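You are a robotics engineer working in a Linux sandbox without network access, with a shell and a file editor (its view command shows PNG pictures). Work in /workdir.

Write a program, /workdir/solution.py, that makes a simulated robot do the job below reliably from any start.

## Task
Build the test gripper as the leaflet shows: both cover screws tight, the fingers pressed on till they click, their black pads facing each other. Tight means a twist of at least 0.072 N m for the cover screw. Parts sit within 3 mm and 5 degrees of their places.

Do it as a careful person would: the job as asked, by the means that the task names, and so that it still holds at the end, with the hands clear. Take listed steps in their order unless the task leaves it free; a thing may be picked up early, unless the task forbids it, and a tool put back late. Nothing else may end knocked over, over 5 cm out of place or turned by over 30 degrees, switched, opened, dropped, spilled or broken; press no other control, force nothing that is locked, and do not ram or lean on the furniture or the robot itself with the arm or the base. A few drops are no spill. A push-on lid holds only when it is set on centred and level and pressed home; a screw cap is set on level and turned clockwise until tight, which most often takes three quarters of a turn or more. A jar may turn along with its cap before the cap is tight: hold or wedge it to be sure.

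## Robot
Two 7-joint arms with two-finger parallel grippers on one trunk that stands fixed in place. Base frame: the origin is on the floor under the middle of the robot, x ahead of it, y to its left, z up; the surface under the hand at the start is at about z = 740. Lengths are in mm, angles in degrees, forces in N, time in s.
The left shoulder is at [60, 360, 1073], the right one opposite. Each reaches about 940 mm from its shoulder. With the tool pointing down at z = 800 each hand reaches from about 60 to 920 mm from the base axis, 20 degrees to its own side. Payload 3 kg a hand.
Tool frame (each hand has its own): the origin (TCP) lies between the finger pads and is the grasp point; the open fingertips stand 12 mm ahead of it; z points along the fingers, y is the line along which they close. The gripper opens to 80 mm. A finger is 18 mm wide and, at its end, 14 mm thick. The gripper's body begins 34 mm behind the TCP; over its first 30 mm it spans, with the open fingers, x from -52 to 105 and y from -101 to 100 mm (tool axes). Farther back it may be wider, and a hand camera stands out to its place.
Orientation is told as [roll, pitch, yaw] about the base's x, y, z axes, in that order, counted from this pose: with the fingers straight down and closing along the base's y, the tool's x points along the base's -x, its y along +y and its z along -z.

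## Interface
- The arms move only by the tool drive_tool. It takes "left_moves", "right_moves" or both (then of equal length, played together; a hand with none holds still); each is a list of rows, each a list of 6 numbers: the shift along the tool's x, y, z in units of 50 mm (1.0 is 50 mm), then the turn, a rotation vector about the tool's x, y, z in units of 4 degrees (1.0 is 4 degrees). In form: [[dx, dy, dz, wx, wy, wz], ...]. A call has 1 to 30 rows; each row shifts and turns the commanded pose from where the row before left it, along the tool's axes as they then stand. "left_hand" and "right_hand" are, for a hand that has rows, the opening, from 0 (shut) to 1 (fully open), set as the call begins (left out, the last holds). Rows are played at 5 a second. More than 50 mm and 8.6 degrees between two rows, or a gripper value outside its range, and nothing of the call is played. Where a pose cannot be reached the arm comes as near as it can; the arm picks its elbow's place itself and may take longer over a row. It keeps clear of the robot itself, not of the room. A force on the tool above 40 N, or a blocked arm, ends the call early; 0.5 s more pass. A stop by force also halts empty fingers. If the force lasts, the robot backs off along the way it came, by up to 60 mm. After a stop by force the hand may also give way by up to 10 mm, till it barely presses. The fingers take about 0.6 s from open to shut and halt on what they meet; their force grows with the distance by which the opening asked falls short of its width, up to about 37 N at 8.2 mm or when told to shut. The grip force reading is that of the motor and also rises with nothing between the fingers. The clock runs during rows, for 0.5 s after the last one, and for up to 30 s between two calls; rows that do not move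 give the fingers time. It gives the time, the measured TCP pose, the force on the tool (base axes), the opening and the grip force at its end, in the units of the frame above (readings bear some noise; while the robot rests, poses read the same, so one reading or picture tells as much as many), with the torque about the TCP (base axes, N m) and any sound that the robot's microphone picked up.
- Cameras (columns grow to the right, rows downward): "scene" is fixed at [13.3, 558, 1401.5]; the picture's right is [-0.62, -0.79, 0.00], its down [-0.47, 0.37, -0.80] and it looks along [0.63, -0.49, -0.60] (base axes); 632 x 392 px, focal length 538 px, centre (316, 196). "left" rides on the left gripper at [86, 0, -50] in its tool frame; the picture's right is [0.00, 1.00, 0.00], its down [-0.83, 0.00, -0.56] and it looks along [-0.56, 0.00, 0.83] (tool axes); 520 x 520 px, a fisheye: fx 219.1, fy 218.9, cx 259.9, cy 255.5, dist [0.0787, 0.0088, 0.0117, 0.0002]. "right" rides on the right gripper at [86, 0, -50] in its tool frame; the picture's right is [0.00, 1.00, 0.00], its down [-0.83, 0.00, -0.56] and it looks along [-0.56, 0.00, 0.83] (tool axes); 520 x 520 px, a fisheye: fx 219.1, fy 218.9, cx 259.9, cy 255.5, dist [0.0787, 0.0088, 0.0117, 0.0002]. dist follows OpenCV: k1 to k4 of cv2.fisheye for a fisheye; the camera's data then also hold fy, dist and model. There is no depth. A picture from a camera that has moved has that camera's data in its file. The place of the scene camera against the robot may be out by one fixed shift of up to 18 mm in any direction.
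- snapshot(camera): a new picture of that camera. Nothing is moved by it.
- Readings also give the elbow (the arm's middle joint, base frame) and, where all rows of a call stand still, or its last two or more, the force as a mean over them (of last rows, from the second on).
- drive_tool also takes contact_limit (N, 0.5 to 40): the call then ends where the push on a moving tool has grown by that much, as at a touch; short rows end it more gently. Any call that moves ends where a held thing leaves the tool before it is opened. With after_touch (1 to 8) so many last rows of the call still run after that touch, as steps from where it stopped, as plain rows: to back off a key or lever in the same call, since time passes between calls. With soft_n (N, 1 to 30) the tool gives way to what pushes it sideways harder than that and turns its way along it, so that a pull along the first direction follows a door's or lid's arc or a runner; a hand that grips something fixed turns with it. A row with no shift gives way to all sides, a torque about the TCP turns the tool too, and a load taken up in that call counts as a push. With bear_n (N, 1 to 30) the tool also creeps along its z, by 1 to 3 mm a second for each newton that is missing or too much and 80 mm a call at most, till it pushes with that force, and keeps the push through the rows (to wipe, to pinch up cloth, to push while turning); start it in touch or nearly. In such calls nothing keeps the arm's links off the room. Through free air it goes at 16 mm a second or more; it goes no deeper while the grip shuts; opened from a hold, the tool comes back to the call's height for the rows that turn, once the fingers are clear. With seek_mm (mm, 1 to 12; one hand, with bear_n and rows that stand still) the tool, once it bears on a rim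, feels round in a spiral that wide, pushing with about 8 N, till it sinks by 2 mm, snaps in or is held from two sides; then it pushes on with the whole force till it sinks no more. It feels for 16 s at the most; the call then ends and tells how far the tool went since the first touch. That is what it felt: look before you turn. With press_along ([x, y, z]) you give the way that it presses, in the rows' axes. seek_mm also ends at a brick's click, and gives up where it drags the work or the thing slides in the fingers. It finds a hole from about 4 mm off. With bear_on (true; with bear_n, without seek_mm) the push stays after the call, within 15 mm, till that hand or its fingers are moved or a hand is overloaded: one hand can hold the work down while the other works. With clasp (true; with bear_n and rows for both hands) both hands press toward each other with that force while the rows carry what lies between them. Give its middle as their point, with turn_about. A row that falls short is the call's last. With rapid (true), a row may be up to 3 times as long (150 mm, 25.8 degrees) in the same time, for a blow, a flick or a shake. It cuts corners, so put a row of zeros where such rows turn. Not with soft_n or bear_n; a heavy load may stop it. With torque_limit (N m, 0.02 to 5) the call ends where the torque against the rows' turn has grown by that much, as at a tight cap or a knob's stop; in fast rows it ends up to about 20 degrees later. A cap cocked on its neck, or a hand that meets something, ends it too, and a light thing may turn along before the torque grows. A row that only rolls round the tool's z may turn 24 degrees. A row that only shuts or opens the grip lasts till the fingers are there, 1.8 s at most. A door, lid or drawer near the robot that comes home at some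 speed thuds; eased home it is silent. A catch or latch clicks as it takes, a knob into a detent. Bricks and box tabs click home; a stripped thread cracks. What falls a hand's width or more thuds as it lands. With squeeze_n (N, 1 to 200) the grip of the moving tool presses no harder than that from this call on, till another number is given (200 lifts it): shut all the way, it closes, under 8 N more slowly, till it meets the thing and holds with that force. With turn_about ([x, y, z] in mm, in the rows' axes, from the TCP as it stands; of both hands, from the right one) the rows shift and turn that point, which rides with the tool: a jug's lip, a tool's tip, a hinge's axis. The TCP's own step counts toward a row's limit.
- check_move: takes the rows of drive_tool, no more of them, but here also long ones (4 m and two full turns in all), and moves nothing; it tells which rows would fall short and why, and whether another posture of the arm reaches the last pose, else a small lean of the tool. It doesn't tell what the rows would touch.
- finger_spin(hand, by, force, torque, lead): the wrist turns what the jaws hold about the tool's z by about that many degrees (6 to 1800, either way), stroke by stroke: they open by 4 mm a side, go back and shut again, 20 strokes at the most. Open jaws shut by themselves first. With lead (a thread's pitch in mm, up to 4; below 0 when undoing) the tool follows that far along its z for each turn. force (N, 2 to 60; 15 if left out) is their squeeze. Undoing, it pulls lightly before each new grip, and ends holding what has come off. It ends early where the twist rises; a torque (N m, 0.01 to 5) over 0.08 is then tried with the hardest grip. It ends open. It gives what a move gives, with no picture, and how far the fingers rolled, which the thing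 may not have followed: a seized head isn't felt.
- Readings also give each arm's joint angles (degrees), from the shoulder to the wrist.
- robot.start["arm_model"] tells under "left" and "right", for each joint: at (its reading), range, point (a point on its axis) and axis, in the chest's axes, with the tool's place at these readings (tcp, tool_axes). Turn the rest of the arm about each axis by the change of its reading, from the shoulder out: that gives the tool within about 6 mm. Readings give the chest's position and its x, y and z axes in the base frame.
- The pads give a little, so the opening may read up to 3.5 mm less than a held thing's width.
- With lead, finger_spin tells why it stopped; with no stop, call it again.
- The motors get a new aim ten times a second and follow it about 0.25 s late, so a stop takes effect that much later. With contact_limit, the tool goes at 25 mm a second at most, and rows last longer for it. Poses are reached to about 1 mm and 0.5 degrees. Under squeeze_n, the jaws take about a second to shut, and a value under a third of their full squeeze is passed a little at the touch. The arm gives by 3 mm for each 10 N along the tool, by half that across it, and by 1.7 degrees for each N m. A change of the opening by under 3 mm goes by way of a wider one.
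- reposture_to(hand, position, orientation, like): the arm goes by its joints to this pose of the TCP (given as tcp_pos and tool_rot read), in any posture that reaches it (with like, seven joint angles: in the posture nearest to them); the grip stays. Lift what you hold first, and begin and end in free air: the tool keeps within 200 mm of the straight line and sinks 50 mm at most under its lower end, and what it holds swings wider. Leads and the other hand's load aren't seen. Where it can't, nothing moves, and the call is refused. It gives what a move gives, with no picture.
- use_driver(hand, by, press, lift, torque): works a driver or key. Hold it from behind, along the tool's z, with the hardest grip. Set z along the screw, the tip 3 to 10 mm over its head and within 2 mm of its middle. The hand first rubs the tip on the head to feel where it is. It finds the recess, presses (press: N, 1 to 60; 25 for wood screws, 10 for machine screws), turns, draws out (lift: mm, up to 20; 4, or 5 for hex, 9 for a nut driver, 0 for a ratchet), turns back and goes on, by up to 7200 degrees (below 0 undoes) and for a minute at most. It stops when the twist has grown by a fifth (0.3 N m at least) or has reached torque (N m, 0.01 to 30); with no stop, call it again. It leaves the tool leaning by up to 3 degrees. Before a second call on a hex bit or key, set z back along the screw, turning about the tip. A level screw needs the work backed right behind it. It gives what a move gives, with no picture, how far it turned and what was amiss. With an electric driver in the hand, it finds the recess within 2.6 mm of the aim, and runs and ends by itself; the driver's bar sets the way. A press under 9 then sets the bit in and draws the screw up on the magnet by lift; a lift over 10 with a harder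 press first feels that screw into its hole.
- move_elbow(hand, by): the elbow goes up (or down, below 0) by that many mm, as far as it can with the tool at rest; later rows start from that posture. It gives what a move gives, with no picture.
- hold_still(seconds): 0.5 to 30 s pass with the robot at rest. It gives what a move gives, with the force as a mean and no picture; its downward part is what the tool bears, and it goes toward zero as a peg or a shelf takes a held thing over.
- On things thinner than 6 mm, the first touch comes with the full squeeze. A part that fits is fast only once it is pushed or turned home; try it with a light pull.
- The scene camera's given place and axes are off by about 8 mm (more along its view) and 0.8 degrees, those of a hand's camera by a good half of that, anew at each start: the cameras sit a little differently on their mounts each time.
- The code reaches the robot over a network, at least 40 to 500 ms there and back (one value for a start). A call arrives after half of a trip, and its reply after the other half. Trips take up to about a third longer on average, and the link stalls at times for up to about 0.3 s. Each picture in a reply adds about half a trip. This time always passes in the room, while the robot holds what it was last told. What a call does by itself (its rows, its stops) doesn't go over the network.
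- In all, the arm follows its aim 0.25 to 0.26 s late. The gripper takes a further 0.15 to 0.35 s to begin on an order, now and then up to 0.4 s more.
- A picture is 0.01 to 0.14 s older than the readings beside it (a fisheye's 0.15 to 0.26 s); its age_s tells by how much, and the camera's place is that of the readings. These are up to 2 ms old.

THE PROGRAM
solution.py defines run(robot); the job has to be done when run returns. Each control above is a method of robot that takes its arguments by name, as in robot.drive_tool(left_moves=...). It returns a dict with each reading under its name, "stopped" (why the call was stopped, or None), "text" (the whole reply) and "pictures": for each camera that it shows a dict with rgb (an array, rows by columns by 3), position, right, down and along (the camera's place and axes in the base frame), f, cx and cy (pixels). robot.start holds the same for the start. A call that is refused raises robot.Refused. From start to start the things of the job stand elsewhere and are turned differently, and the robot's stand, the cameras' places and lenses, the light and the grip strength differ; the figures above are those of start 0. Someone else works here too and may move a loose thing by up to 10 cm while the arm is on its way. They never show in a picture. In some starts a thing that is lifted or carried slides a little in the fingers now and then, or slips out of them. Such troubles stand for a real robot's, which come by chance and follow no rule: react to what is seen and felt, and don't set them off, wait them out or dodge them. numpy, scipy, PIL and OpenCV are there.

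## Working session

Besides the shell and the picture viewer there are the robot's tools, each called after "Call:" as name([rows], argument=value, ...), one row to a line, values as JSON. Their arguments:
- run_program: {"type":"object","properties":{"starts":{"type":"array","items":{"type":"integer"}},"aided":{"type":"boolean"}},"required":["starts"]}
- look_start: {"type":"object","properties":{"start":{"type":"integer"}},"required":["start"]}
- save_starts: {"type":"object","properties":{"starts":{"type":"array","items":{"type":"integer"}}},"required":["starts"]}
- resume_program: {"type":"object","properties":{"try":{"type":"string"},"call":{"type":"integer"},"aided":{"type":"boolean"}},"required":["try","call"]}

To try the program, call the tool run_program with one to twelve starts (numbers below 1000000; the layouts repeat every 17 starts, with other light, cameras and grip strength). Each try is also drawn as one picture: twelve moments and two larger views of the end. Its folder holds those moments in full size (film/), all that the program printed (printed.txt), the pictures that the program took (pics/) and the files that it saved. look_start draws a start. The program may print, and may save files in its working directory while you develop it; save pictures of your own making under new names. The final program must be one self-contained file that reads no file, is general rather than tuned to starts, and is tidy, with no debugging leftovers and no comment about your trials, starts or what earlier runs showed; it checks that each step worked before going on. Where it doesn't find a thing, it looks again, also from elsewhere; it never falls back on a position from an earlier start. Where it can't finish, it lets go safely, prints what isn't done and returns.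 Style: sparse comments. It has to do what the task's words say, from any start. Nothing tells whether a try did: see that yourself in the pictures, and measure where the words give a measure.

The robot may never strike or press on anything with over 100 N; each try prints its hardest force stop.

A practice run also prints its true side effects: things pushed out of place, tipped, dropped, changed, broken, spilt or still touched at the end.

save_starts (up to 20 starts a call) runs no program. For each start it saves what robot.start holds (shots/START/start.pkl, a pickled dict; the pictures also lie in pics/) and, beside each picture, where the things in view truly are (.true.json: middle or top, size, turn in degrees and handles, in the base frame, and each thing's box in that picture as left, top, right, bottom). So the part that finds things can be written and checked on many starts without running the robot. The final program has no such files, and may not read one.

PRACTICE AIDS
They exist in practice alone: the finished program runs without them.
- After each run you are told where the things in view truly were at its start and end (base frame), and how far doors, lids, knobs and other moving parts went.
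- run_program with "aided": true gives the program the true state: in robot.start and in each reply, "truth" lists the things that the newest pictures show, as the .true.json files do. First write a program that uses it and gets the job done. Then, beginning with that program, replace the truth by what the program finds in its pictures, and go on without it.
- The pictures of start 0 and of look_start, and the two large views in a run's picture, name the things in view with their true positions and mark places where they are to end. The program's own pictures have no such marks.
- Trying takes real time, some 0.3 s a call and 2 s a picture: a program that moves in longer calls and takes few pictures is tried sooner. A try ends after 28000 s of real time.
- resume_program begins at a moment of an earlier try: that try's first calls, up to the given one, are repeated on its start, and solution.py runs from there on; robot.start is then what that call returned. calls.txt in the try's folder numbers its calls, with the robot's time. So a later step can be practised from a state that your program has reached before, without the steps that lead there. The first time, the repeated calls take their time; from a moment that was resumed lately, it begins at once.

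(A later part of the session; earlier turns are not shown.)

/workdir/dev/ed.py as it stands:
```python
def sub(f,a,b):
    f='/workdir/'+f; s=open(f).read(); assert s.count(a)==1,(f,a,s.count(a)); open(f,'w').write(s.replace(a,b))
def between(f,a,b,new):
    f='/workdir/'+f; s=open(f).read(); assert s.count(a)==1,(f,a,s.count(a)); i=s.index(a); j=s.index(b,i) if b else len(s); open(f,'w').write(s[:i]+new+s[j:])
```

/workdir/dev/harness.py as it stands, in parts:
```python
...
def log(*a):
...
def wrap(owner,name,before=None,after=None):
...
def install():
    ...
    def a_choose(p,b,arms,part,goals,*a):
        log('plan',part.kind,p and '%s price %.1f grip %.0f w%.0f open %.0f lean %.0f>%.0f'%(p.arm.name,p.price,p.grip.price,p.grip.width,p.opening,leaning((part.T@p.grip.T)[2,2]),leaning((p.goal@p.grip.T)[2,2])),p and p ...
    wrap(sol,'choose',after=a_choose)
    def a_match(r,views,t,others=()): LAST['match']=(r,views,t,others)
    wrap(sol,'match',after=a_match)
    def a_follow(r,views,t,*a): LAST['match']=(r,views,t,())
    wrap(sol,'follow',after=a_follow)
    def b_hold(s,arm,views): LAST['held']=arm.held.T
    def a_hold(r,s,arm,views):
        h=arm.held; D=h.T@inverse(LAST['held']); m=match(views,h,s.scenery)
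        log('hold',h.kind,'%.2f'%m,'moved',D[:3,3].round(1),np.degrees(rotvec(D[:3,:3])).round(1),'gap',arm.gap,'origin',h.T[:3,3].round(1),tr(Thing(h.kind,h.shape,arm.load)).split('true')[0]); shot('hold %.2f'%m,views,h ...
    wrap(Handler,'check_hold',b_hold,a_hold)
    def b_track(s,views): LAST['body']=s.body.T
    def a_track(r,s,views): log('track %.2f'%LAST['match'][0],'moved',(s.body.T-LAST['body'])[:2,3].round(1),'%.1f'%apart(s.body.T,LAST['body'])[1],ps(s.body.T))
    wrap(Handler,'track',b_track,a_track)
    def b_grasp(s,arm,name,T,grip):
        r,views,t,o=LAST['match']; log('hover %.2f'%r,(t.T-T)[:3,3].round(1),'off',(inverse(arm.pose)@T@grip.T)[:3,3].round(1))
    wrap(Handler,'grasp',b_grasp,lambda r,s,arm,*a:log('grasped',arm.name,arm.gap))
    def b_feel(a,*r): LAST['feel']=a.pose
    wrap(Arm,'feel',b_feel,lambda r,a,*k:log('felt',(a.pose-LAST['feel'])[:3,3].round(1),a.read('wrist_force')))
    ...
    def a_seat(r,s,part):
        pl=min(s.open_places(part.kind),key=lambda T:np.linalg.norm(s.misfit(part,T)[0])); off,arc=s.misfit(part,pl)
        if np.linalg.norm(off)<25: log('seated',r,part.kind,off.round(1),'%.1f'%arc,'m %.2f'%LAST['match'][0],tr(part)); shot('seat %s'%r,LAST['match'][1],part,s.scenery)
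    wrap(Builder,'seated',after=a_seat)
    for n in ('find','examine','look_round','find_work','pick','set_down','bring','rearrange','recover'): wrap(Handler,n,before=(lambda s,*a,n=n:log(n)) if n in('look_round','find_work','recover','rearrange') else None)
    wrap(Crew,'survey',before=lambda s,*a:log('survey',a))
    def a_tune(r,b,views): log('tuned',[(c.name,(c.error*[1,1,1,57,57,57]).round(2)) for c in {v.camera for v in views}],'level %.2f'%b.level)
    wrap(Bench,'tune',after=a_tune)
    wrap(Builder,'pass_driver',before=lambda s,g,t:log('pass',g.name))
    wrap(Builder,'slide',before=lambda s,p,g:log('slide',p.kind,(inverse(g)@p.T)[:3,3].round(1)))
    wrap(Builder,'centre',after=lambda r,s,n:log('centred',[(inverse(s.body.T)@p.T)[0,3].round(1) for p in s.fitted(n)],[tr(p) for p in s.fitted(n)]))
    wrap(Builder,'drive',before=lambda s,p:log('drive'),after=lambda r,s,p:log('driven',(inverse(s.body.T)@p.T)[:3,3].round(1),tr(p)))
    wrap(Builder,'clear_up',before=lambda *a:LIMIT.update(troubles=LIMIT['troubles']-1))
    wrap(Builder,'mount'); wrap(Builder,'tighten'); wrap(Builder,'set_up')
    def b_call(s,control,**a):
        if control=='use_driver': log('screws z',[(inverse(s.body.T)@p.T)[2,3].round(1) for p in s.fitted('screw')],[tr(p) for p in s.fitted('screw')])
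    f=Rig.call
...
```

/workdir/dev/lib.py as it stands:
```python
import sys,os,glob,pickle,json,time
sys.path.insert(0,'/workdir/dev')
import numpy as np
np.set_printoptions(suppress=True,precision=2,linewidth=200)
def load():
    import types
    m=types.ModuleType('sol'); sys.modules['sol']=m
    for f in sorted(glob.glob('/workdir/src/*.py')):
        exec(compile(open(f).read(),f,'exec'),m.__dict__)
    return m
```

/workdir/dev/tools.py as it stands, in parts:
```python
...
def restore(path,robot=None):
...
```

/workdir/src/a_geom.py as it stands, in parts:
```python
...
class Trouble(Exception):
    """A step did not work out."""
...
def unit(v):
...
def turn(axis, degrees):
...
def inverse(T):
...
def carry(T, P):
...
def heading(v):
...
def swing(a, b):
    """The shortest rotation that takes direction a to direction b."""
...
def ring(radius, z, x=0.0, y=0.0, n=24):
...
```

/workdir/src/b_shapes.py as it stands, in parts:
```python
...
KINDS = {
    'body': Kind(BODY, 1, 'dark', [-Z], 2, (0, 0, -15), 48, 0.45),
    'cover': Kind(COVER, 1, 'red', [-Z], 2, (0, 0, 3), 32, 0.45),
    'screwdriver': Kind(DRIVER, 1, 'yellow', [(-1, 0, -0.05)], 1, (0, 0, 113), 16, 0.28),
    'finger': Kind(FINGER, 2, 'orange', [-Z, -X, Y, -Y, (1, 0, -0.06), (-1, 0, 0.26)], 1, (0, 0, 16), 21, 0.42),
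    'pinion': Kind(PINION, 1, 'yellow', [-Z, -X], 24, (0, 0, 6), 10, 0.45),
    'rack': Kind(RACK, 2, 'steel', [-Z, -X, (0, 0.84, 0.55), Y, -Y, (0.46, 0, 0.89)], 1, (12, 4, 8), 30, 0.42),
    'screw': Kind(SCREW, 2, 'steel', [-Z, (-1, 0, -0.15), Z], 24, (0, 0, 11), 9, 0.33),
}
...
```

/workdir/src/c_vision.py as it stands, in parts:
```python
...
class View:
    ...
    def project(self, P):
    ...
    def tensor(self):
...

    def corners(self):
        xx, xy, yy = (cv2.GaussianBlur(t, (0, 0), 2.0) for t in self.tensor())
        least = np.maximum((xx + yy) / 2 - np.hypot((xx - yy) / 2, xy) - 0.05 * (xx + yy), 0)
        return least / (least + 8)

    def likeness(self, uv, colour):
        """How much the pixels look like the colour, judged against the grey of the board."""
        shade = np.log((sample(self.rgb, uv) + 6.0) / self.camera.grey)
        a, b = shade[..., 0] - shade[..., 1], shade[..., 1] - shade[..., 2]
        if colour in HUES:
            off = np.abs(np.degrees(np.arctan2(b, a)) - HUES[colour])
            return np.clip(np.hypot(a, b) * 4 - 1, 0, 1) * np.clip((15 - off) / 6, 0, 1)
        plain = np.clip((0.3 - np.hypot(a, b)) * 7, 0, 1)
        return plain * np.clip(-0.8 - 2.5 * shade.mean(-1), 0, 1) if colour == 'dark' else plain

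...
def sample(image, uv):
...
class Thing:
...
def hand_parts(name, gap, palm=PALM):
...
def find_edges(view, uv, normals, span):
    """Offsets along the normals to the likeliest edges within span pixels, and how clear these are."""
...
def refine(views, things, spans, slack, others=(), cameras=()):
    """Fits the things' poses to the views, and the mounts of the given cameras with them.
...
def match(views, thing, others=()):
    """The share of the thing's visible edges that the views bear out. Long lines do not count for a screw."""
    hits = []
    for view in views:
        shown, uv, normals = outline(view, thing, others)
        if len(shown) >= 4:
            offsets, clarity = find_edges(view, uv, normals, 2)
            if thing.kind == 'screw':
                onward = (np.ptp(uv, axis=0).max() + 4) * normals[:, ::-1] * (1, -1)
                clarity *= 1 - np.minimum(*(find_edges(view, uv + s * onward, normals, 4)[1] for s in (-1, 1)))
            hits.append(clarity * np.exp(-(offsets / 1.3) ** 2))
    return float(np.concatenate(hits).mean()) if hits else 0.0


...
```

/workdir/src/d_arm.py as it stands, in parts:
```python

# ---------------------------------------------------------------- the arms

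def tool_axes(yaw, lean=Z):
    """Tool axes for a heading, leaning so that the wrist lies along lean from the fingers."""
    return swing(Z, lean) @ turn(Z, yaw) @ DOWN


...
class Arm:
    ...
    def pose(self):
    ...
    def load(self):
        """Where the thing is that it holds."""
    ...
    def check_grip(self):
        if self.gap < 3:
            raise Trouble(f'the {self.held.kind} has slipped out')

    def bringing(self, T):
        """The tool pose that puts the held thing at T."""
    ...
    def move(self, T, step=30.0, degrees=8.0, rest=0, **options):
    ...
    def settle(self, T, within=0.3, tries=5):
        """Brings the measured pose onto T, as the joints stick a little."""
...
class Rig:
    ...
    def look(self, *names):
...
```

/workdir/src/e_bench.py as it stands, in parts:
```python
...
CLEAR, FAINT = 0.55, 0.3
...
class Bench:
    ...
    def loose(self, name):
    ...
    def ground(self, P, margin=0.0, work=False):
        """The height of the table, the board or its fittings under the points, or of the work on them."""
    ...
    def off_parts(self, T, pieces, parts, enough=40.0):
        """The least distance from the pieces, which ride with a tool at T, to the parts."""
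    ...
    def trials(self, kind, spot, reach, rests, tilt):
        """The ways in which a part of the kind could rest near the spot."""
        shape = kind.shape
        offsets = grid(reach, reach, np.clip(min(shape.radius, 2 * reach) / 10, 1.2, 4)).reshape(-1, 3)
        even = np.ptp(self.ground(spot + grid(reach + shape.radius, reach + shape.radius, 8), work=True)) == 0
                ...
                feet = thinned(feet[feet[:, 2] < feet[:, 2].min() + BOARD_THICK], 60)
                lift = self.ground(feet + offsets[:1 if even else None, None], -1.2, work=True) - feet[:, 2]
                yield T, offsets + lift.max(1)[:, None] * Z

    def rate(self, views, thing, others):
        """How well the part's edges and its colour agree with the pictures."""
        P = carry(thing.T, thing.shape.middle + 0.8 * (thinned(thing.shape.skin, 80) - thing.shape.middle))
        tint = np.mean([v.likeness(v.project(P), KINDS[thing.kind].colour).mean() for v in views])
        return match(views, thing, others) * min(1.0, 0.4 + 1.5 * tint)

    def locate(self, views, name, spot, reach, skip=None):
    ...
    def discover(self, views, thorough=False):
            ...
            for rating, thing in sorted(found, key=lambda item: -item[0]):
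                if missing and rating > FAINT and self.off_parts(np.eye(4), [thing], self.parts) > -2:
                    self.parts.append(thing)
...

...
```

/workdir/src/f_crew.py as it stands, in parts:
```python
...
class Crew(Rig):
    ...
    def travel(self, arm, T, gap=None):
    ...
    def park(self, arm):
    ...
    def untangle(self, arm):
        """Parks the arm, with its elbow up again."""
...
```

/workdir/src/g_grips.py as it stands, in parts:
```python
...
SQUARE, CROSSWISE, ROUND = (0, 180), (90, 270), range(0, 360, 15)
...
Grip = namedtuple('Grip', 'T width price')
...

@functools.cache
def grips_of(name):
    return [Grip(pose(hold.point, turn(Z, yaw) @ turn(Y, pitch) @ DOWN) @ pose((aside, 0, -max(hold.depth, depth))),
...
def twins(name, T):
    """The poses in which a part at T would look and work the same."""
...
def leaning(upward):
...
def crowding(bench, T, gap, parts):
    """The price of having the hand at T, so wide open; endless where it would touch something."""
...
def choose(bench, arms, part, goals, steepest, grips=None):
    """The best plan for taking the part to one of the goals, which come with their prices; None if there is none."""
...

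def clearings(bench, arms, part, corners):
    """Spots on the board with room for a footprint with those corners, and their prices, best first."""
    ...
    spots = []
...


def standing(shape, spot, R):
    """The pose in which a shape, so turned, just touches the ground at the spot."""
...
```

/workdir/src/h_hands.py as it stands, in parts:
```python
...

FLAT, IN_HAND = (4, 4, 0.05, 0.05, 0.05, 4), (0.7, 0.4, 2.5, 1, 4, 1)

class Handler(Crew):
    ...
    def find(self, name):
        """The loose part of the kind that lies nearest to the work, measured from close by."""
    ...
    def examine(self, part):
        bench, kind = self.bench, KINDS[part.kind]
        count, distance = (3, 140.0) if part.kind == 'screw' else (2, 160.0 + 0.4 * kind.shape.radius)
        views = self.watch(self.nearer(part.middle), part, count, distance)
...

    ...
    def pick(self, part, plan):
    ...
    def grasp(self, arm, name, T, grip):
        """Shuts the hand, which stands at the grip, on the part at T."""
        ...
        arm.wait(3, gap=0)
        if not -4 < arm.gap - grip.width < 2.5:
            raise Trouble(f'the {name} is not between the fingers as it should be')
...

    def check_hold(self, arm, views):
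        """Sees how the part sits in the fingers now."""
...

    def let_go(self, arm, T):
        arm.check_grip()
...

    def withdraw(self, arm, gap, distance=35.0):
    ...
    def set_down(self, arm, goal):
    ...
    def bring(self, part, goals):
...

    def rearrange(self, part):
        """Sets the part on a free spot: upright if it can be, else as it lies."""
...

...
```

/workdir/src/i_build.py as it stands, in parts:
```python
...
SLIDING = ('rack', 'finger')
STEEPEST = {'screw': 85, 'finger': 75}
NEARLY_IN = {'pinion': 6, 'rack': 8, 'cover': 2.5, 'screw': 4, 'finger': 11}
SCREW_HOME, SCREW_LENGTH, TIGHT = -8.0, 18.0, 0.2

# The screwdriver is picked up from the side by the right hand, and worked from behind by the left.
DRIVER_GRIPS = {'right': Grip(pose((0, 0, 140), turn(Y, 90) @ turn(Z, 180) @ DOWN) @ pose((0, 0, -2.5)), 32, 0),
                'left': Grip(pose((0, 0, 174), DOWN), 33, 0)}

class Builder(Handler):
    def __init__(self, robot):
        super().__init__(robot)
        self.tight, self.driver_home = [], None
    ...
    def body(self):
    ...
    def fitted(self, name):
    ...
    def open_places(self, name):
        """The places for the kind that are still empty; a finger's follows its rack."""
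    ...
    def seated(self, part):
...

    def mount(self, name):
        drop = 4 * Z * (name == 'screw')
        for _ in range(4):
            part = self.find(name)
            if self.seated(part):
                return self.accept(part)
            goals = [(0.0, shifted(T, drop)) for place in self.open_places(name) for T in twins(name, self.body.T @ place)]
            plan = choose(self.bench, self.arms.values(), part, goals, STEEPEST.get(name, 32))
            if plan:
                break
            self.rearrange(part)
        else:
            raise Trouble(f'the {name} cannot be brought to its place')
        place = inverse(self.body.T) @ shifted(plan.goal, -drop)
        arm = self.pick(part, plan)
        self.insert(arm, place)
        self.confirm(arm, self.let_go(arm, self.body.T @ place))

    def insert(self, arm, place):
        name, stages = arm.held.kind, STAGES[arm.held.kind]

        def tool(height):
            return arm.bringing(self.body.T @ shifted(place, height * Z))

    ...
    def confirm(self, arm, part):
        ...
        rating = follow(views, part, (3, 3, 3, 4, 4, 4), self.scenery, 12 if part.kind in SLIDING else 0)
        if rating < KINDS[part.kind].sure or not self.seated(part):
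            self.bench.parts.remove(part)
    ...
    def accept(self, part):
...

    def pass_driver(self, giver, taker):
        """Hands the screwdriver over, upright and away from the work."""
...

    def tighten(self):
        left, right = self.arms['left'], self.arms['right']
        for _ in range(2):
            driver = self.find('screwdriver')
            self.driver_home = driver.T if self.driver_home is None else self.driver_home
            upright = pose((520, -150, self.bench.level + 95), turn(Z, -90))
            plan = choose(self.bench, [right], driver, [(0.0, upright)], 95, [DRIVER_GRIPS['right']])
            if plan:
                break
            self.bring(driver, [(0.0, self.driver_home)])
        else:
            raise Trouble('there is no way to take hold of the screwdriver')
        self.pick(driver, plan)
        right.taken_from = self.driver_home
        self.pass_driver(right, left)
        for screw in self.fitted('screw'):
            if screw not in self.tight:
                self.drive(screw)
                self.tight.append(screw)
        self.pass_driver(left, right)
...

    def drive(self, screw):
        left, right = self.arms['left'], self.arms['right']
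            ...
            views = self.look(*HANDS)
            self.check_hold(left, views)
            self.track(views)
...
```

```bash
cd /workdir/dev; cat > /tmp/t5.py <<'E'
import sys; sys.path.insert(0,'/workdir/dev')
from tools import *
rows=[r for i in range(17) for r in restore(f'/tmp/screw{i}.pkl')]
names='match disc Sin Sout tint Cin Cout head shank mindisc'.split()
F=np.array([r[6] for r in rows]); L=np.array([r[3] for r in rows]); close=np.array([r[0]=='close' for r in rows]); un=np.array([r[4] for r in rows]); tp=np.array([r[5]>0 for r in rows]); G=np.array([r[1]*1000+r[2] for r in rows])
for c in (0,1):
    print('close' if c else 'survey')
    for l in (2,1,0): m=(close==c)&(L==l); print(' ',l,m.sum(),' '.join('%s %.2f/%.2f/%.2f'%(n,*np.percentile(F[m,k],[2,50,98])) for k,n in enumerate(names[:7])))
def ev(tag,s):
    s=s-.02*un-.04*tp; o=tag.ljust(26)
    for c in (0,1):
        tr,fa,mg=[],[],[]
        for g in set(G[close==c]):
            m=(G==g)&(close==c); k=np.flatnonzero(m)[s[m].argmax()]
            if (L[m]==2).any(): tr.append(s[m&(L==2)].max()); mg.append(tr[-1]-s[m&(L<2)].max())
            elif (L[m]==0).all(): fa.append(s[k])
        o+=' | true %s false %s margin %s'%(np.sort(tr)[[0,2,15]].round(2),np.sort(fa)[[-3,-1]].round(2),np.sort(mg)[:3].round(2))
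    print(o)
m,dc,Si,So,ti,Ci,Co,hd,sk,mn=F.T; T=np.minimum(1,.4+1.5*ti)
ev('match',m*T); ev('disc',dc*T); ev('m+.3(Si-So)',(m+.3*(Si-So))*T); ev('d+.3(Si-So)',(dc+.3*(Si-So))*T)
ev('m+.5Ci',(m+.5*Ci)*T); ev('m+.5(Ci-Co)',(m+.5*(Ci-Co))*T);ev('m+(Ci-Co)',(m+(Ci-Co))*T); ev('d+(Ci-Co)',(dc+(Ci-Co))*T); ev('m+.7Ci-Co',(m+.7*Ci-Co)*T)
ev('m*min(1,.4+3Ci)',m*np.minimum(1,.4+3*Ci)*T); ev('all',(dc+.5*(Ci-Co)+.2*(Si-So))*T); ev('all m',(m+.5*(Ci-Co)+.2*(Si-So))*T)
E
python /tmp/t5.py
```

```text
survey
  2 33 match 0.40/0.53/0.64 disc 0.40/0.53/0.64 Sin 0.47/0.65/0.77 Sout 0.12/0.19/0.39 tint 0.99/1.00/1.00 Cin 0.79/0.90/0.94 Cout 0.34/0.53/0.60
  1 273 match 0.22/0.31/0.50 disc 0.12/0.29/0.50 Sin 0.29/0.52/0.73 Sout 0.16/0.22/0.52 tint 0.77/1.00/1.00 Cin 0.40/0.71/0.92 Cout 0.28/0.43/0.57
  0 1278 match 0.12/0.25/0.50 disc 0.09/0.22/0.45 Sin 0.18/0.63/0.93 Sout 0.19/0.44/0.73 tint 0.36/0.87/1.00 Cin 0.06/0.34/0.76 Cout 0.08/0.20/0.50
close
  2 33 match 0.39/0.54/0.62 disc 0.39/0.53/0.61 Sin 0.53/0.67/0.78 Sout 0.16/0.22/0.41 tint 0.99/1.00/1.00 Cin 0.82/0.91/0.95 Cout 0.36/0.48/0.62
  1 271 match 0.20/0.29/0.45 disc 0.16/0.28/0.44 Sin 0.30/0.50/0.77 Sout 0.17/0.25/0.49 tint 0.69/1.00/1.00 Cin 0.18/0.66/0.86 Cout 0.21/0.39/0.52
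  0 466 match 0.15/0.27/0.49 disc 0.07/0.23/0.46 Sin 0.31/0.71/0.97 Sout 0.30/0.58/0.82 tint 0.02/0.83/1.00 Cin 0.02/0.36/0.85 Cout 0.06/0.25/0.63
match                      | true [0.35 0.44 0.53] false [0.59 0.72] margin [-0.03  0.02  0.02] | true [0.36 0.41 0.53] false [0.48 0.94] margin [0.07 0.11 0.11]
disc                       | true [0.35 0.43 0.53] false [0.59 0.72] margin [-0.04  0.01  0.04] | true [0.36 0.41 0.53] false [0.41 0.7 ] margin [0.07 0.07 0.11]
m+.3(Si-So)                | true [0.48 0.55 0.66] false [0.73 0.86] margin [-0.01  0.04  0.04] | true [0.48 0.55 0.65] false [0.55 1.01] margin [0.09 0.1  0.12]
d+.3(Si-So)                | true [0.48 0.55 0.65] false [0.73 0.86] margin [-0.02  0.02  0.04] | true [0.48 0.53 0.65] false [0.46 0.77] margin [0.05 0.1  0.1 ]
m+.5Ci                     | true [0.74 0.87 0.98] false [0.83 0.89] margin [-0.02  0.03  0.04] | true [0.79 0.84 0.99] false [0.77 1.07] margin [0.09 0.14 0.15]
m+.5(Ci-Co)                | true [0.6  0.62 0.72] false [0.7  0.82] margin [-0.03  0.04  0.05] | true [0.59 0.65 0.74] false [0.61 0.89] margin [0.09 0.11 0.11]
m+(Ci-Co)                  | true [0.76 0.84 0.93] false [0.88 1.  ] margin [-0.04  0.05  0.05] | true [0.82 0.84 0.94] false [0.8  0.84] margin [0.07 0.1  0.12]
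d+(Ci-Co)                  | true [0.74 0.82 0.93] false [0.83 0.96] margin [-0.05  0.04  0.04] | true [0.73 0.82 0.94] false [0.73 0.76] margin [0.04 0.1  0.12]
m+.7Ci-Co                  | true [0.49 0.57 0.65] false [0.72 0.81] margin [-0.04  0.03  0.05] | true [0.56 0.57 0.66] false [0.59 0.76] margin [0.05 0.08 0.11]
m*min(1,.4+3Ci)            | true [0.35 0.44 0.53] false [0.59 0.72] margin [-0.03  0.02  0.02] | true [0.36 0.41 0.53] false [0.48 0.94] margin [0.07 0.11 0.11]
all                        | true [0.66 0.69 0.81] false [0.79 0.9 ] margin [-0.03  0.02  0.05] | true [0.66 0.67 0.82] false [0.56 0.69] margin [0.09 0.09 0.12]
all m                      | true [0.67 0.71 0.81] false [0.79 0.9 ] margin [-0.02  0.05  0.05] | true [0.67 0.72 0.82] false [0.6  0.93] margin [0.12 0.12 0.13]
```

```bash
cd /workdir/dev; cat >> /tmp/t5.py <<'E'
print()
for p in (1,2): ev('m*Ci^%d'%p,m*np.minimum(1,Ci/.85)**p*T); ev('d*Ci^%d'%p,dc*np.minimum(1,Ci/.85)**p*T)
s=dc*np.minimum(1,Ci/.85)**2*T
for c in (0,1):
    g=[g for g in set(G[close==c]) if (L[(G==g)&(close==c)]==1).any() and not (L[(G==g)&(close==c)]==2).any()]; print(c,g)
    for k in np.flatnonzero((close==c)&(G==g[0])): print('  ',L[k],un[k],int(tp[k]),'%.2f'%s[k],F[k])
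E
python /tmp/t5.py | tail -38
```

```text
d+.3(Si-So)                | true [0.48 0.55 0.65] false [0.73 0.86] margin [-0.02  0.02  0.04] | true [0.48 0.53 0.65] false [0.46 0.77] margin [0.05 0.1  0.1 ]
m+.5Ci                     | true [0.74 0.87 0.98] false [0.83 0.89] margin [-0.02  0.03  0.04] | true [0.79 0.84 0.99] false [0.77 1.07] margin [0.09 0.14 0.15]
m+.5(Ci-Co)                | true [0.6  0.62 0.72] false [0.7  0.82] margin [-0.03  0.04  0.05] | true [0.59 0.65 0.74] false [0.61 0.89] margin [0.09 0.11 0.11]
m+(Ci-Co)                  | true [0.76 0.84 0.93] false [0.88 1.  ] margin [-0.04  0.05  0.05] | true [0.82 0.84 0.94] false [0.8  0.84] margin [0.07 0.1  0.12]
d+(Ci-Co)                  | true [0.74 0.82 0.93] false [0.83 0.96] margin [-0.05  0.04  0.04] | true [0.73 0.82 0.94] false [0.73 0.76] margin [0.04 0.1  0.12]
m+.7Ci-Co                  | true [0.49 0.57 0.65] false [0.72 0.81] margin [-0.04  0.03  0.05] | true [0.56 0.57 0.66] false [0.59 0.76] margin [0.05 0.08 0.11]
m*min(1,.4+3Ci)            | true [0.35 0.44 0.53] false [0.59 0.72] margin [-0.03  0.02  0.02] | true [0.36 0.41 0.53] false [0.48 0.94] margin [0.07 0.11 0.11]
all                        | true [0.66 0.69 0.81] false [0.79 0.9 ] margin [-0.03  0.02  0.05] | true [0.66 0.67 0.82] false [0.56 0.69] margin [0.09 0.09 0.12]
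all m                      | true [0.67 0.71 0.81] false [0.79 0.9 ] margin [-0.02  0.05  0.05] | true [0.67 0.72 0.82] false [0.6  0.93] margin [0.12 0.12 0.13]

m*Ci^1                     | true [0.32 0.43 0.53] false [0.36 0.39] margin [-0.03  0.03  0.04] | true [0.36 0.41 0.53] false [0.34 0.35] margin [0.08 0.12 0.13]
d*Ci^1                     | true [0.32 0.43 0.53] false [0.35 0.36] margin [-0.04  0.02  0.04] | true [0.36 0.41 0.53] false [0.3  0.34] margin [0.08 0.08 0.12]
m*Ci^2                     | true [0.3  0.43 0.53] false [0.34 0.39] margin [-0.03  0.04  0.04] | true [0.35 0.41 0.53] false [0.31 0.34] margin [0.1  0.13 0.13]
d*Ci^2                     | true [0.3  0.43 0.53] false [0.34 0.35] margin [-0.04  0.03  0.04] | true [0.35 0.41 0.53] false [0.28 0.33] margin [0.09 0.1  0.13]
0 [np.int64(1001)]
   1 0 0 0.22 [0.25 0.22 0.59 0.27 0.78 0.91 0.48 0.24 0.18 0.08]
   1 1 0 0.15 [0.4  0.21 0.73 0.28 0.82 0.71 0.38 0.32 0.08 0.14]
   1 1 0 0.32 [0.35 0.32 0.68 0.23 0.85 0.95 0.5  0.25 0.38 0.3 ]
   1 1 0 0.10 [0.33 0.15 0.67 0.28 0.79 0.69 0.33 0.21 0.09 0.11]
   1 1 0 0.26 [0.32 0.26 0.75 0.26 0.87 0.93 0.48 0.32 0.21 0.16]
   1 1 0 0.31 [0.32 0.31 0.7  0.23 0.8  0.97 0.5  0.24 0.37 0.29]
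   1 1 0 0.28 [0.29 0.28 0.67 0.23 0.77 0.95 0.49 0.27 0.3  0.28]
   1 1 0 0.02 [0.32 0.1  0.49 0.25 0.68 0.41 0.29 0.18 0.02 0.08]
1 [np.int64(1002)]
   1 0 0 0.21 [0.29 0.28 0.6  0.42 0.79 0.74 0.42 0.35 0.13 0.14]
   1 0 1 0.19 [0.32 0.32 0.61 0.38 0.83 0.66 0.39 0.35 0.25 0.22]
   1 0 1 0.22 [0.32 0.32 0.72 0.34 0.83 0.7  0.4  0.28 0.38 0.26]
   1 1 0 0.11 [0.44 0.27 0.76 0.39 0.87 0.55 0.39 0.1  0.44 0.25]
   1 1 0 0.01 [0.33 0.18 0.55 0.25 0.68 0.18 0.16 0.25 0.07 0.09]
   1 1 0 0.21 [0.32 0.31 0.73 0.34 0.79 0.71 0.4  0.23 0.4  0.3 ]
   1 1 0 0.04 [0.33 0.16 0.68 0.32 0.78 0.43 0.2  0.26 0.05 0.06]
   1 1 0 0.11 [0.38 0.29 0.73 0.33 0.83 0.52 0.35 0.21 0.35 0.19]
   1 1 0 0.20 [0.28 0.27 0.74 0.38 0.84 0.73 0.38 0.25 0.3  0.26]
   1 1 0 0.25 [0.29 0.29 0.71 0.34 0.84 0.78 0.4  0.3  0.29 0.27]
   1 1 1 0.01 [0.35 0.18 0.56 0.25 0.66 0.17 0.15 0.27 0.07 0.11]
   1 1 1 0.03 [0.34 0.14 0.68 0.31 0.79 0.41 0.18 0.24 0.04 0.08]
   1 1 1 0.07 [0.38 0.37 0.42 0.4  0.62 0.37 0.28 0.43 0.28 0.27]
   1 1 1 0.01 [0.33 0.16 0.55 0.25 0.68 0.17 0.15 0.23 0.07 0.07]
```

```bash
cd /workdir/dev; python - <<'E'
from ed import *
sub('src/c_vision.py',''' Long lines do not count for a screw."""''','"""')
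sub('src/c_vision.py','''            if thing.kind == 'screw':
                onward = (np.ptp(uv, axis=0).max() + 4) * normals[:, ::-1] * (1, -1)
                clarity *= 1 - np.minimum(*(find_edges(view, uv + s * onward, normals, 4)[1] for s in (-1, 1)))
''','')
between('src/c_vision.py','    def corners(self):','    def likeness(','''    def corners(self):
        if 'corners' not in self.maps:
            xx, xy, yy = (cv2.GaussianBlur(t, (0, 0), 2.0) for t in self.tensor())
            least = np.maximum((xx + yy) / 2 - np.hypot((xx - yy) / 2, xy) - 0.05 * (xx + yy), 0)
            self.maps['corners'] = least / (least + 8)
        return self.maps['corners']

''')
sub('src/e_bench.py','''        """How well the part's edges and its colour agree with the pictures."""''','''        """How well the part's edges and its colour agree with the pictures, and a screw's glints."""''')
sub('src/e_bench.py','''        return match(views, thing, others) * min(1.0, 0.4 + 1.5 * tint)
''','''        glints = np.mean([sample(v.corners(), v.project(P)).mean() for v in views]) if thing.kind == 'screw' else 1.0
        return match(views, thing, others) * min(1.0, 0.4 + 1.5 * tint) * min(1.0, glints / 0.85) ** 2
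''')
sub('src/e_bench.py',"if missing and rating > FAINT and","if missing and rating > min(FAINT, kind.sure) and")
sub('src/b_shapes.py',"(0, 0, 11), 9, 0.33)","(0, 0, 11), 9, 0.25)")
sub('src/i_build.py',"if rating < KINDS[part.kind].sure or not","if rating < 0.42 or not")
sub('src/h_hands.py',"(3, 140.0) if part.kind == 'screw'","(3, 120.0) if part.kind == 'screw'")
E
(python t_find.py 0 1 2 3 4 5 6 7 8 > /tmp/f1.txt &  python t_find.py 9 10 11 12 13 14 15 16 > /tmp/f2.txt; wait); cat /tmp/f1.txt /tmp/f2.txt | grep -v "screwdriver\|n 10"; python t_close.py screw $(seq 0 16)
```

```text
     screw [ 726. -231.  743.] err [ 4.4 -2.   0. ] dyaw 0 tilt 81 true 80
     screw [ 754. -112.  758.] err [-2.7 -0.3 -0.7] dyaw 0 tilt 180 true 0
0 screw [536.  55. 759.] r 0.44 err [-0.9 -0.8 -0.4] dyaw 0 tilt 0 true 0
1 screw [ 722. -229.  743.] r 0.33 err [-1.8  2.9  9.5] dyaw 0 tilt 81 true 80
5 screw [ 746. -142.  749.] r 0.54 err [-1.8  0.7 -0.4] dyaw 0 tilt 0 true 0
9 screw [364. -83. 759.] r 0.42 err [-1.2  1.6 -0.1] dyaw 0 tilt 0 true 0
14 screw [764. -48. 749.] r 0.43 err [ 0.4 -0.1 -0.4] dyaw 0 tilt 0 true 0
15 screw [626. -56. 759.] r 0.41 err [ 0.1 -0.8 -0.2] dyaw 0 tilt 0 true 0
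15 screw [ 784. -149.  759.] r 0.37 err [-0.6  0.5 -0.7] dyaw 0 tilt 0 true 0
16 screw [483. -15. 759.] r 0.38 err [ 0.4 -0.8 -0.6] dyaw 0 tilt 0 true 0
screw rating [0.33 0.45 0.53] mean [-0.09  0.15 -0.12  0.    0.03] sd [0.78 0.83 1.69 0.   0.02]
```

```bash
cd /workdir/dev; python - <<'E'
from ed import *
sub('src/e_bench.py','''                lift = self.ground(feet + offsets[:1 if even else None, None], -1.2, work=True) - feet[:, 2]
                yield T, offsets + lift.max(1)[:, None] * Z
''','''                middle, tried = carry(T, shape.middle), offsets[:1 if even else None]
                lifts = self.ground(feet + tried[:, None], -1.2, work=True) - feet[:, 2]
                bearing = lifts > lifts.max(1, keepdims=True) - 1
                overhang = np.linalg.norm(bearing @ (feet - middle)[:, :2], axis=1) / bearing.sum(1)
                lift = np.where((overhang < 0.4 * shape.radius) | (tilt[2, 2] < 1), lifts.max(1),
                                self.ground(middle + tried, work=True) - feet[:, 2].min())
                yield T, offsets + lift[:, None] * Z
''')
E
(python t_find.py 0 1 2 3 4 5 6 7 8 > /tmp/f1.txt &  python t_find.py 9 10 11 12 13 14 15 16 > /tmp/f2.txt; wait); cat /tmp/f1.txt /tmp/f2.txt | grep -v "screwdriver\|n 10"; python t_close.py screw,pinion,finger,rack,cover,body,screwdriver $(seq 0 16) | grep -v "screw \[.*true 0"
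```

```text
     screw [ 726. -231.  743.] err [ 4.4 -2.   0. ] dyaw 0 tilt 81 true 80
     screw [ 754. -112.  758.] err [-2.7 -0.3 -0.7] dyaw 0 tilt 180 true 0
1 screw [ 722. -229.  743.] r 0.32 err [0.6 2.5 0.1] dyaw 0 tilt 81 true 80
3 screwdriver [ 457. -274.  765.] r 0.38 err [-1.5  0.4 -2.2] dyaw -2 tilt 87 true 0
13 pinion [655. 255. 750.] r 0.74 err [0.7 0.9 0.2] dyaw 0 tilt 28 true 35
14 pinion [509. 244. 750.] r 0.76 err [-0.9 -0.3  0.9] dyaw 0 tilt 41 true 36
finger rating [0.59 0.66 0.7 ] mean [-0.18  0.04 -0.02  0.14  0.14] sd [0.33 0.35 0.32 1.15 0.09]
rack rating [0.56 0.6  0.64] mean [-0.09 -0.02 -0.21 -0.13  0.17] sd [0.38 0.4  0.35 0.48 0.3 ]
screw rating [0.32 0.45 0.53] mean [-0.02  0.14 -0.4   0.    0.03] sd [0.72 0.79 0.22 0.   0.02]
pinion rating [0.7  0.74 0.79] mean [-0.09  0.02  0.53  0.    0.02] sd [0.46 0.4  0.25 0.   0.01]
body rating [0.71 0.76 0.77] mean [ 0.15  0.01 -0.33  0.16  0.16] sd [0.29 0.36 0.14 0.25 0.11]
screwdriver rating [0.38 0.47 0.49] mean [-0.27  0.28 -2.16 -0.53 87.03] sd [0.51 0.32 0.49 0.41 0.09]
cover rating [0.74 0.78 0.82] mean [0.19 0.06 0.12 0.06 0.14] sd [0.3  0.3  0.31 0.25 0.05]
```

```bash
cd /workdir/dev; python - <<'E'
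from ed import *
sub('src/g_grips.py','''@functools.cache
def grips_of(name):''','''def side_grip(height, depth, width, yaw=0, pitch=90, price=0.0):
    return Grip(pose((0, 0, height), turn(Z, yaw) @ turn(Y, pitch) @ turn(Z, 180) @ DOWN) @ pose((0, 0, -depth)), width, price)


def top_grip(point, width, yaw=0):
    return Grip(pose(point, turn(Z, yaw) @ DOWN), width, 0)


# What lies flat is picked up from the side and held upright for the other hand, which takes it from above.
SIDE_GRIPS = {'screwdriver': [side_grip(140, 2.5, 32)],
              'screw': [side_grip(0.5, 10 + k / 3, 4.6, pitch=81.5, price=k) for k in range(4)],
              'finger': [side_grip(11, 4, width, yaw) for yaw, width in ((0, 22.4), (90, 19), (180, 22.4), (270, 19))]}
TOP_GRIPS = {'screwdriver': [top_grip((0, 0, 174), 33)],
             'screw': [top_grip((0, 0, 24.5), 9, yaw) for yaw in (0, 180)],
             'finger': [top_grip((4, 0, 51), 19, yaw) for yaw in SQUARE]}


@functools.cache
def grips_of(name):''')
sub('src/g_grips.py','''def clearings(''','''def destination(bench, arm, goals):
    """The best of the goals for what the arm holds already; None if there is none."""
    ends = [arm.bringing(T) for _, T in goals]
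    prices = [price + strain + crowding(bench, end, arm.gap + 9, bench.parts)
              for (price, _), end, strain in zip(goals, ends, arm.strain(ends))]
    return goals[np.argmin(prices)][1] if min(prices) < np.inf else None


def clearings(''')
sub('src/d_arm.py',"        if self.gap < 3:","        if self.gap < EMPTY:")
sub('src/d_arm.py',"def tool_axes(","EMPTY = 1.5\n\n\ndef tool_axes(")
sub('src/d_arm.py',"the arms\n\nEMPTY","the arms\n\nEMPTY")
sub('src/h_hands.py',"        if not -4 < arm.gap - grip.width < 2.5:","        if not max(grip.width - 4, EMPTY) < arm.gap < grip.width + 2.5:")
between('src/h_hands.py','    def check_hold(','    def let_go(','''    def check_driver(self, arm, views):
        """Sees how the screwdriver sits in the fingers now."""
        arm.check_grip()
        others, down = [p for p in self.scenery if p is not arm.held], -arm.pose[2, :3]
        fits = []
        for slide, pitch in itertools.product((0, 6, 13), (0, -4, 4, -9, 9)):
            seen = Thing('screwdriver', DRIVER, pose(slide * down, turn(Y, pitch)) @ arm.held.T, arm.name)
            refine(views, [seen], SPANS[1:], IN_HAND, others)
            fits.append((match(views, seen, others) - 0.03 * bool(slide or pitch), seen.T))
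        arm.held.T = max(fits, key=lambda fit: fit[0])[1]

    def station(self, arm, T):
        """Where, away from the work, the arm holds a part upright by a grip from the side."""
        side = np.sign(arm.model.shoulder[1])
        y = side * np.clip(side * self.bench.built[0].T[1, 3] + 170, 60, 230)
        return pose((520, y, self.bench.level + 235 - T[2, 3]), turn(Z, 90 * side - heading(-T[:3, 2])))

    def turn_up(self, part):
        """A plan for picking up a part that lies flat, so that it can be handed over; None if there is none."""
        plans = [choose(self.bench, [arm], part, [(0.0, self.station(arm, grip.T))], 95, [grip])
                 for arm in self.arms.values() for grip in SIDE_GRIPS.get(part.kind, ())
                 if arm.name == 'right' or part.kind != 'screwdriver']
        return min(filter(None, plans), key=lambda plan: plan.price, default=None)

    def hand_over(self, giver, station, grips):
        name, taker = giver.held.kind, next(arm for arm in self.arms.values() if arm is not giver)
        giving = [Thing(p.kind, p.shape, giver.bringing(station) @ p.T) for p in hand_parts(None, giver.gap)]
        grip = min(grips, key=lambda g: taker.strain([station @ g.T])[0]
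                   - self.bench.off_parts(station @ g.T, hand_parts(None, g.width + 18), giving, 10))
        self.park(taker)
        self.travel(giver, giver.bringing(station))
        giver.check_grip()
        self.travel(taker, station @ grip.T @ pose((0, 0, -75)), 80)
        for _ in range(2 * (name == 'screwdriver')):
            giver.settle(giver.bringing(station))
            self.check_driver(giver, self.look(*HANDS))
        T = giver.load
        if name == 'screwdriver':
            T = pose(T[:3, 3], swing(Z, T[:3, 2]) @ station[:3, :3])
        if not taker.move(T @ grip.T, step=8.0, degrees=2.0, gap=grip.width + 18, contact_limit=8):
            self.withdraw(taker, grip.width + 18, 75.0)
            raise Trouble(f'the hands met on the way to the {name}')
        taker.settle(T @ grip.T)
        self.grasp(taker, name, T, grip)
        giver.held, taker.taken_from = None, giver.taken_from if name == 'screwdriver' else None
        self.withdraw(giver, giver.gap + 24, 75.0)
        self.park(giver)
        return taker

''')
sub('src/h_hands.py',"FLAT, IN_HAND = (4, 4, 0.05, 0.05, 0.05, 4), (0.7, 0.4, 2.5, 1, 4, 1)","FLAT, IN_HAND = (4, 4, 0.05, 0.05, 0.05, 4), (1, 0.1, 2.5, 1, 4, 1)")
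between('src/h_hands.py','    def rearrange(',None,'''    def free_spots(self, part, attitudes):
        spots = clearings(self.bench, self.arms.values(), part, ring(min(part.shape.radius, 60) + 10, 0, n=8))
        return [(price + extra, standing(part.shape, spot, turn(Z, yaw) @ R))
                for price, spot in spots for extra, R in attitudes for yaw in range(45, 360, 45)]

    def rearrange(self, part):
        """Sets the part on a free spot, turned another way: upright if it can be, else as it lies."""
        tips = {'finger': 9, 'pinion': 32, 'rack': 12}.get(part.kind)
        attitudes = [(30.0, part.T[:3, :3])]
        if tips:
            attitudes += [(0.0, np.eye(3))] + [(4.0, turn(axis, s * tips)) for axis in (X, Y) for s in (-1, 1)]
        if part.kind == 'pinion':
            attitudes += [(price, R @ turn(Y, 180)) for price, R in attitudes[1:]]
        self.bring(part, self.free_spots(part, attitudes))

    def put_back(self, arm):
        if arm.held.kind == 'screwdriver' and arm.name == 'left':
            grips = SIDE_GRIPS['screwdriver']
            arm = self.hand_over(arm, self.station(self.arms['right'], grips[0].T), grips)
        goal = arm.taken_from
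        if goal is None:
            goal = destination(self.bench, arm, self.free_spots(arm.held, [(0.0, np.eye(3))]))
        if goal is None:
            raise Trouble(f'there is no room to set the {arm.held.kind} down')
        self.set_down(arm, goal)
        return arm

    def recover(self):
        """Empties the hands and parks them."""
        for arm in sorted(self.arms.values(), key=lambda a: bool(a.held)):
            arm.aim = arm.pose
            if not arm.held:
                self.withdraw(arm, min(arm.gap + 10, 80), 20.0)
            elif arm.gap < EMPTY:
                self.lost_near, arm.held = arm.load[:3, 3], None
            else:
                self.untangle(self.put_back(arm))
            self.untangle(arm)
''')
between('src/i_build.py',"\n# The screwdriver is picked up","\n\nclass Builder","")
sub('src/i_build.py',"STEEPEST = {'screw': 85, 'finger': 75}\n","")
between('src/i_build.py',"    def mount(","    def insert(",'''    def mount(self, name):
        for _ in range(4):
            part = self.find(name)
            if self.seated(part):
                return self.accept(part)
            goals = [(0.0, T) for place in self.open_places(name) for T in twins(name, self.body.T @ place)]
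            if plan := choose(self.bench, self.arms.values(), part, goals, 32):
                arm, goal = self.pick(part, plan), plan.goal
                break
            if plan := self.turn_up(part):
                arm = self.hand_over(self.pick(part, plan), plan.goal, TOP_GRIPS[name])
                if (goal := destination(self.bench, arm, goals)) is not None:
                    break
                self.put_back(arm)
            else:
                self.rearrange(part)
        else:
            raise Trouble(f'the {name} cannot be brought to its place')
        place = inverse(self.body.T) @ goal
        self.insert(arm, place)
        self.confirm(arm, self.let_go(arm, self.body.T @ place))

''')
between('src/i_build.py',"    def pass_driver(","    def drive(",'''    def tighten(self):
        for _ in range(2):
            driver = self.find('screwdriver')
            self.driver_home = driver.T if self.driver_home is None else self.driver_home
            if plan := self.turn_up(driver):
                break
            self.bring(driver, [(0.0, self.driver_home)])
        else:
            raise Trouble('there is no way to take hold of the screwdriver')
        arm = self.pick(driver, plan)
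        arm.taken_from = self.driver_home
        arm = self.hand_over(arm, plan.goal, TOP_GRIPS['screwdriver'])
        for screw in self.fitted('screw'):
            if screw not in self.tight:
                self.drive(screw)
                self.tight.append(screw)
        self.put_back(arm)

''')
sub('src/i_build.py',"self.check_hold(left, views)","self.check_driver(left, views)")
sub('dev/harness.py',"wrap(Handler,'check_hold'","wrap(Handler,'check_driver'")
sub('dev/harness.py',"wrap(Builder,'pass_driver',before=lambda s,g,t:log('pass',g.name))","wrap(Handler,'hand_over',before=lambda s,g,*a:log('hand over from',g.name))")
sub('dev/harness.py',"        log('plan',part.kind,","        if p or len(goals)>1: log('plan',part.kind,")
E
grep -n "arm.gap < 3\|arm.gap > 3" ../src/*.py; cat > /tmp/t6.py <<'E'
import sys; sys.path.insert(0,'/workdir/dev')
from tools import *
b,k=restore('/workdir/runs/025_start3/step07.pkl')
bench=b.bench; 
def show(part):
    t=time.time(); p=b.turn_up(part)
    if not p: print('none'); return
    giver=p.arm; taker=[a for a in b.arms.values() if a is not giver][0]; st=p.goal
    giving=[Thing(q.kind,q.shape,st@p.grip.T@q.T) for q in hand_parts(None,p.grip.width)]
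    print(giver.name,'%.1f'%p.price,p.grip.price,p.grip.width,'lean %.0f'%leaning((part.T@p.grip.T)[2,2]),[(round(taker.strain([st@g.T])[0],1),round(bench.off_parts(st@g.T,hand_parts(None,g.width+18),giving,30),1)) for g in TOP_GRIPS[part.kind]],'giver %.1f'%giver.strain([st@p.grip.T])[0],'%.1fs'%(time.time()-t))
part=bench.loose('screw')[0]; T0=part.T
for yaw in range(0,360,60): part.T=pose(T0[:3,3],turn(Z,yaw)@T0[:3,:3]); show(part)
part.T=T0
part=bench.loose('finger')[0]
for rest in KINDS['finger'].rests[1:]:
    for yaw in (0,130): part.T=standing(FINGER,np.array([640,170,bench.level]),turn(Z,yaw)@swing(unit(np.array(rest)),-Z)); show(part)
show(bench.loose('screwdriver')[0])
E
python /tmp/t6.py | sed 's/np.float64//g'
```

```text
left 17.2 2 4.6 lean 0 [((0.0), (2.5)), ((inf), (-9.0))] giver 0.0 0.1s
left 17.4 2 4.6 lean 0 [((0.0), (2.5)), ((inf), (-9.0))] giver 0.0 0.1s
right 17.6 2 4.6 lean 0 [((0.0), (2.5)), ((inf), (-9.0))] giver 0.0 0.1s
right 17.4 2 4.6 lean 0 [((0.0), (2.5)), ((inf), (-9.0))] giver 0.0 0.1s
right 18.8 2 4.6 lean 0 [((0.0), (2.5)), ((inf), (-9.0))] giver 0.0 0.1s
left 17.4 2 4.6 lean 0 [((0.0), (2.5)), ((inf), (-9.0))] giver 0.0 0.1s
left 16.5 0.0 22.4 lean 0 [((0.0), (18.5)), ((inf), (15.9))] giver 0.0 0.1s
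left 16.2 0.0 22.4 lean 0 [((0.0), (18.5)), ((inf), (15.9))] giver 0.0 0.1s
right 15.5 0.0 19 lean 0 [((0.0), (8.0)), ((0.0), (8.0))] giver 0.0 0.1s
left 16.3 0.0 19 lean 0 [((0.0), (8.0)), ((0.0), (8.0))] giver 0.0 0.0s
left 16.1 0.0 19 lean 0 [((0.0), (8.0)), ((0.0), (8.0))] giver 0.0 0.0s
right 15.6 0.0 19 lean 0 [((0.0), (8.0)), ((0.0), (8.0))] giver 0.0 0.1s
right 16.2 0.0 22.4 lean 3 [((inf), (17.6)), ((0.0), (18.7))] giver 0.0 0.1s
right 16.4 0.0 22.4 lean 3 [((inf), (17.6)), ((0.0), (18.7))] giver 0.0 0.1s
right 17.3 0.0 22.4 lean 15 [((0.0), (18.5)), ((inf), (15.9))] giver 0.0 0.1s
left 17.7 0.0 22.4 lean 15 [((0.0), (18.5)), ((inf), (15.9))] giver 0.0 0.1s
right 17.5 0.0 32 lean 5 [((0.0), (12.8))] giver 0.0 0.0s
```

```bash
cd /workdir/dev; python - <<'E'
from ed import *
sub('src/g_grips.py',"side_grip(0.5, 10 + k / 3","side_grip(-0.5, 10 + k / 3")
sub('src/g_grips.py',"[top_grip((0, 0, 24.5), 9, yaw) for yaw in (0, 180)]","[top_grip((0, 0, 24.5), 9)]")
E
python /tmp/t6.py | sed 's/np.float64//g' | head -2; cd ..; cat > solution.py <<'E'
import sys; sys.path.insert(0,'/workdir/dev')
import harness
def run(robot): harness.run(robot,secs=2000,troubles=4)
E
(for i in $(seq 1 12); do sleep 45; top -bn1 | head -12 | tail -10 | cut -c1-90; free -m | head -2; done > /tmp/top.txt 2>&1 &)
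```

```text
left 17.2 2 4.6 lean 0 [((0.0), (3.5))] giver 0.0 0.1s
left 17.4 2 4.6 lean 0 [((0.0), (3.5))] giver 0.0 0.1s
```

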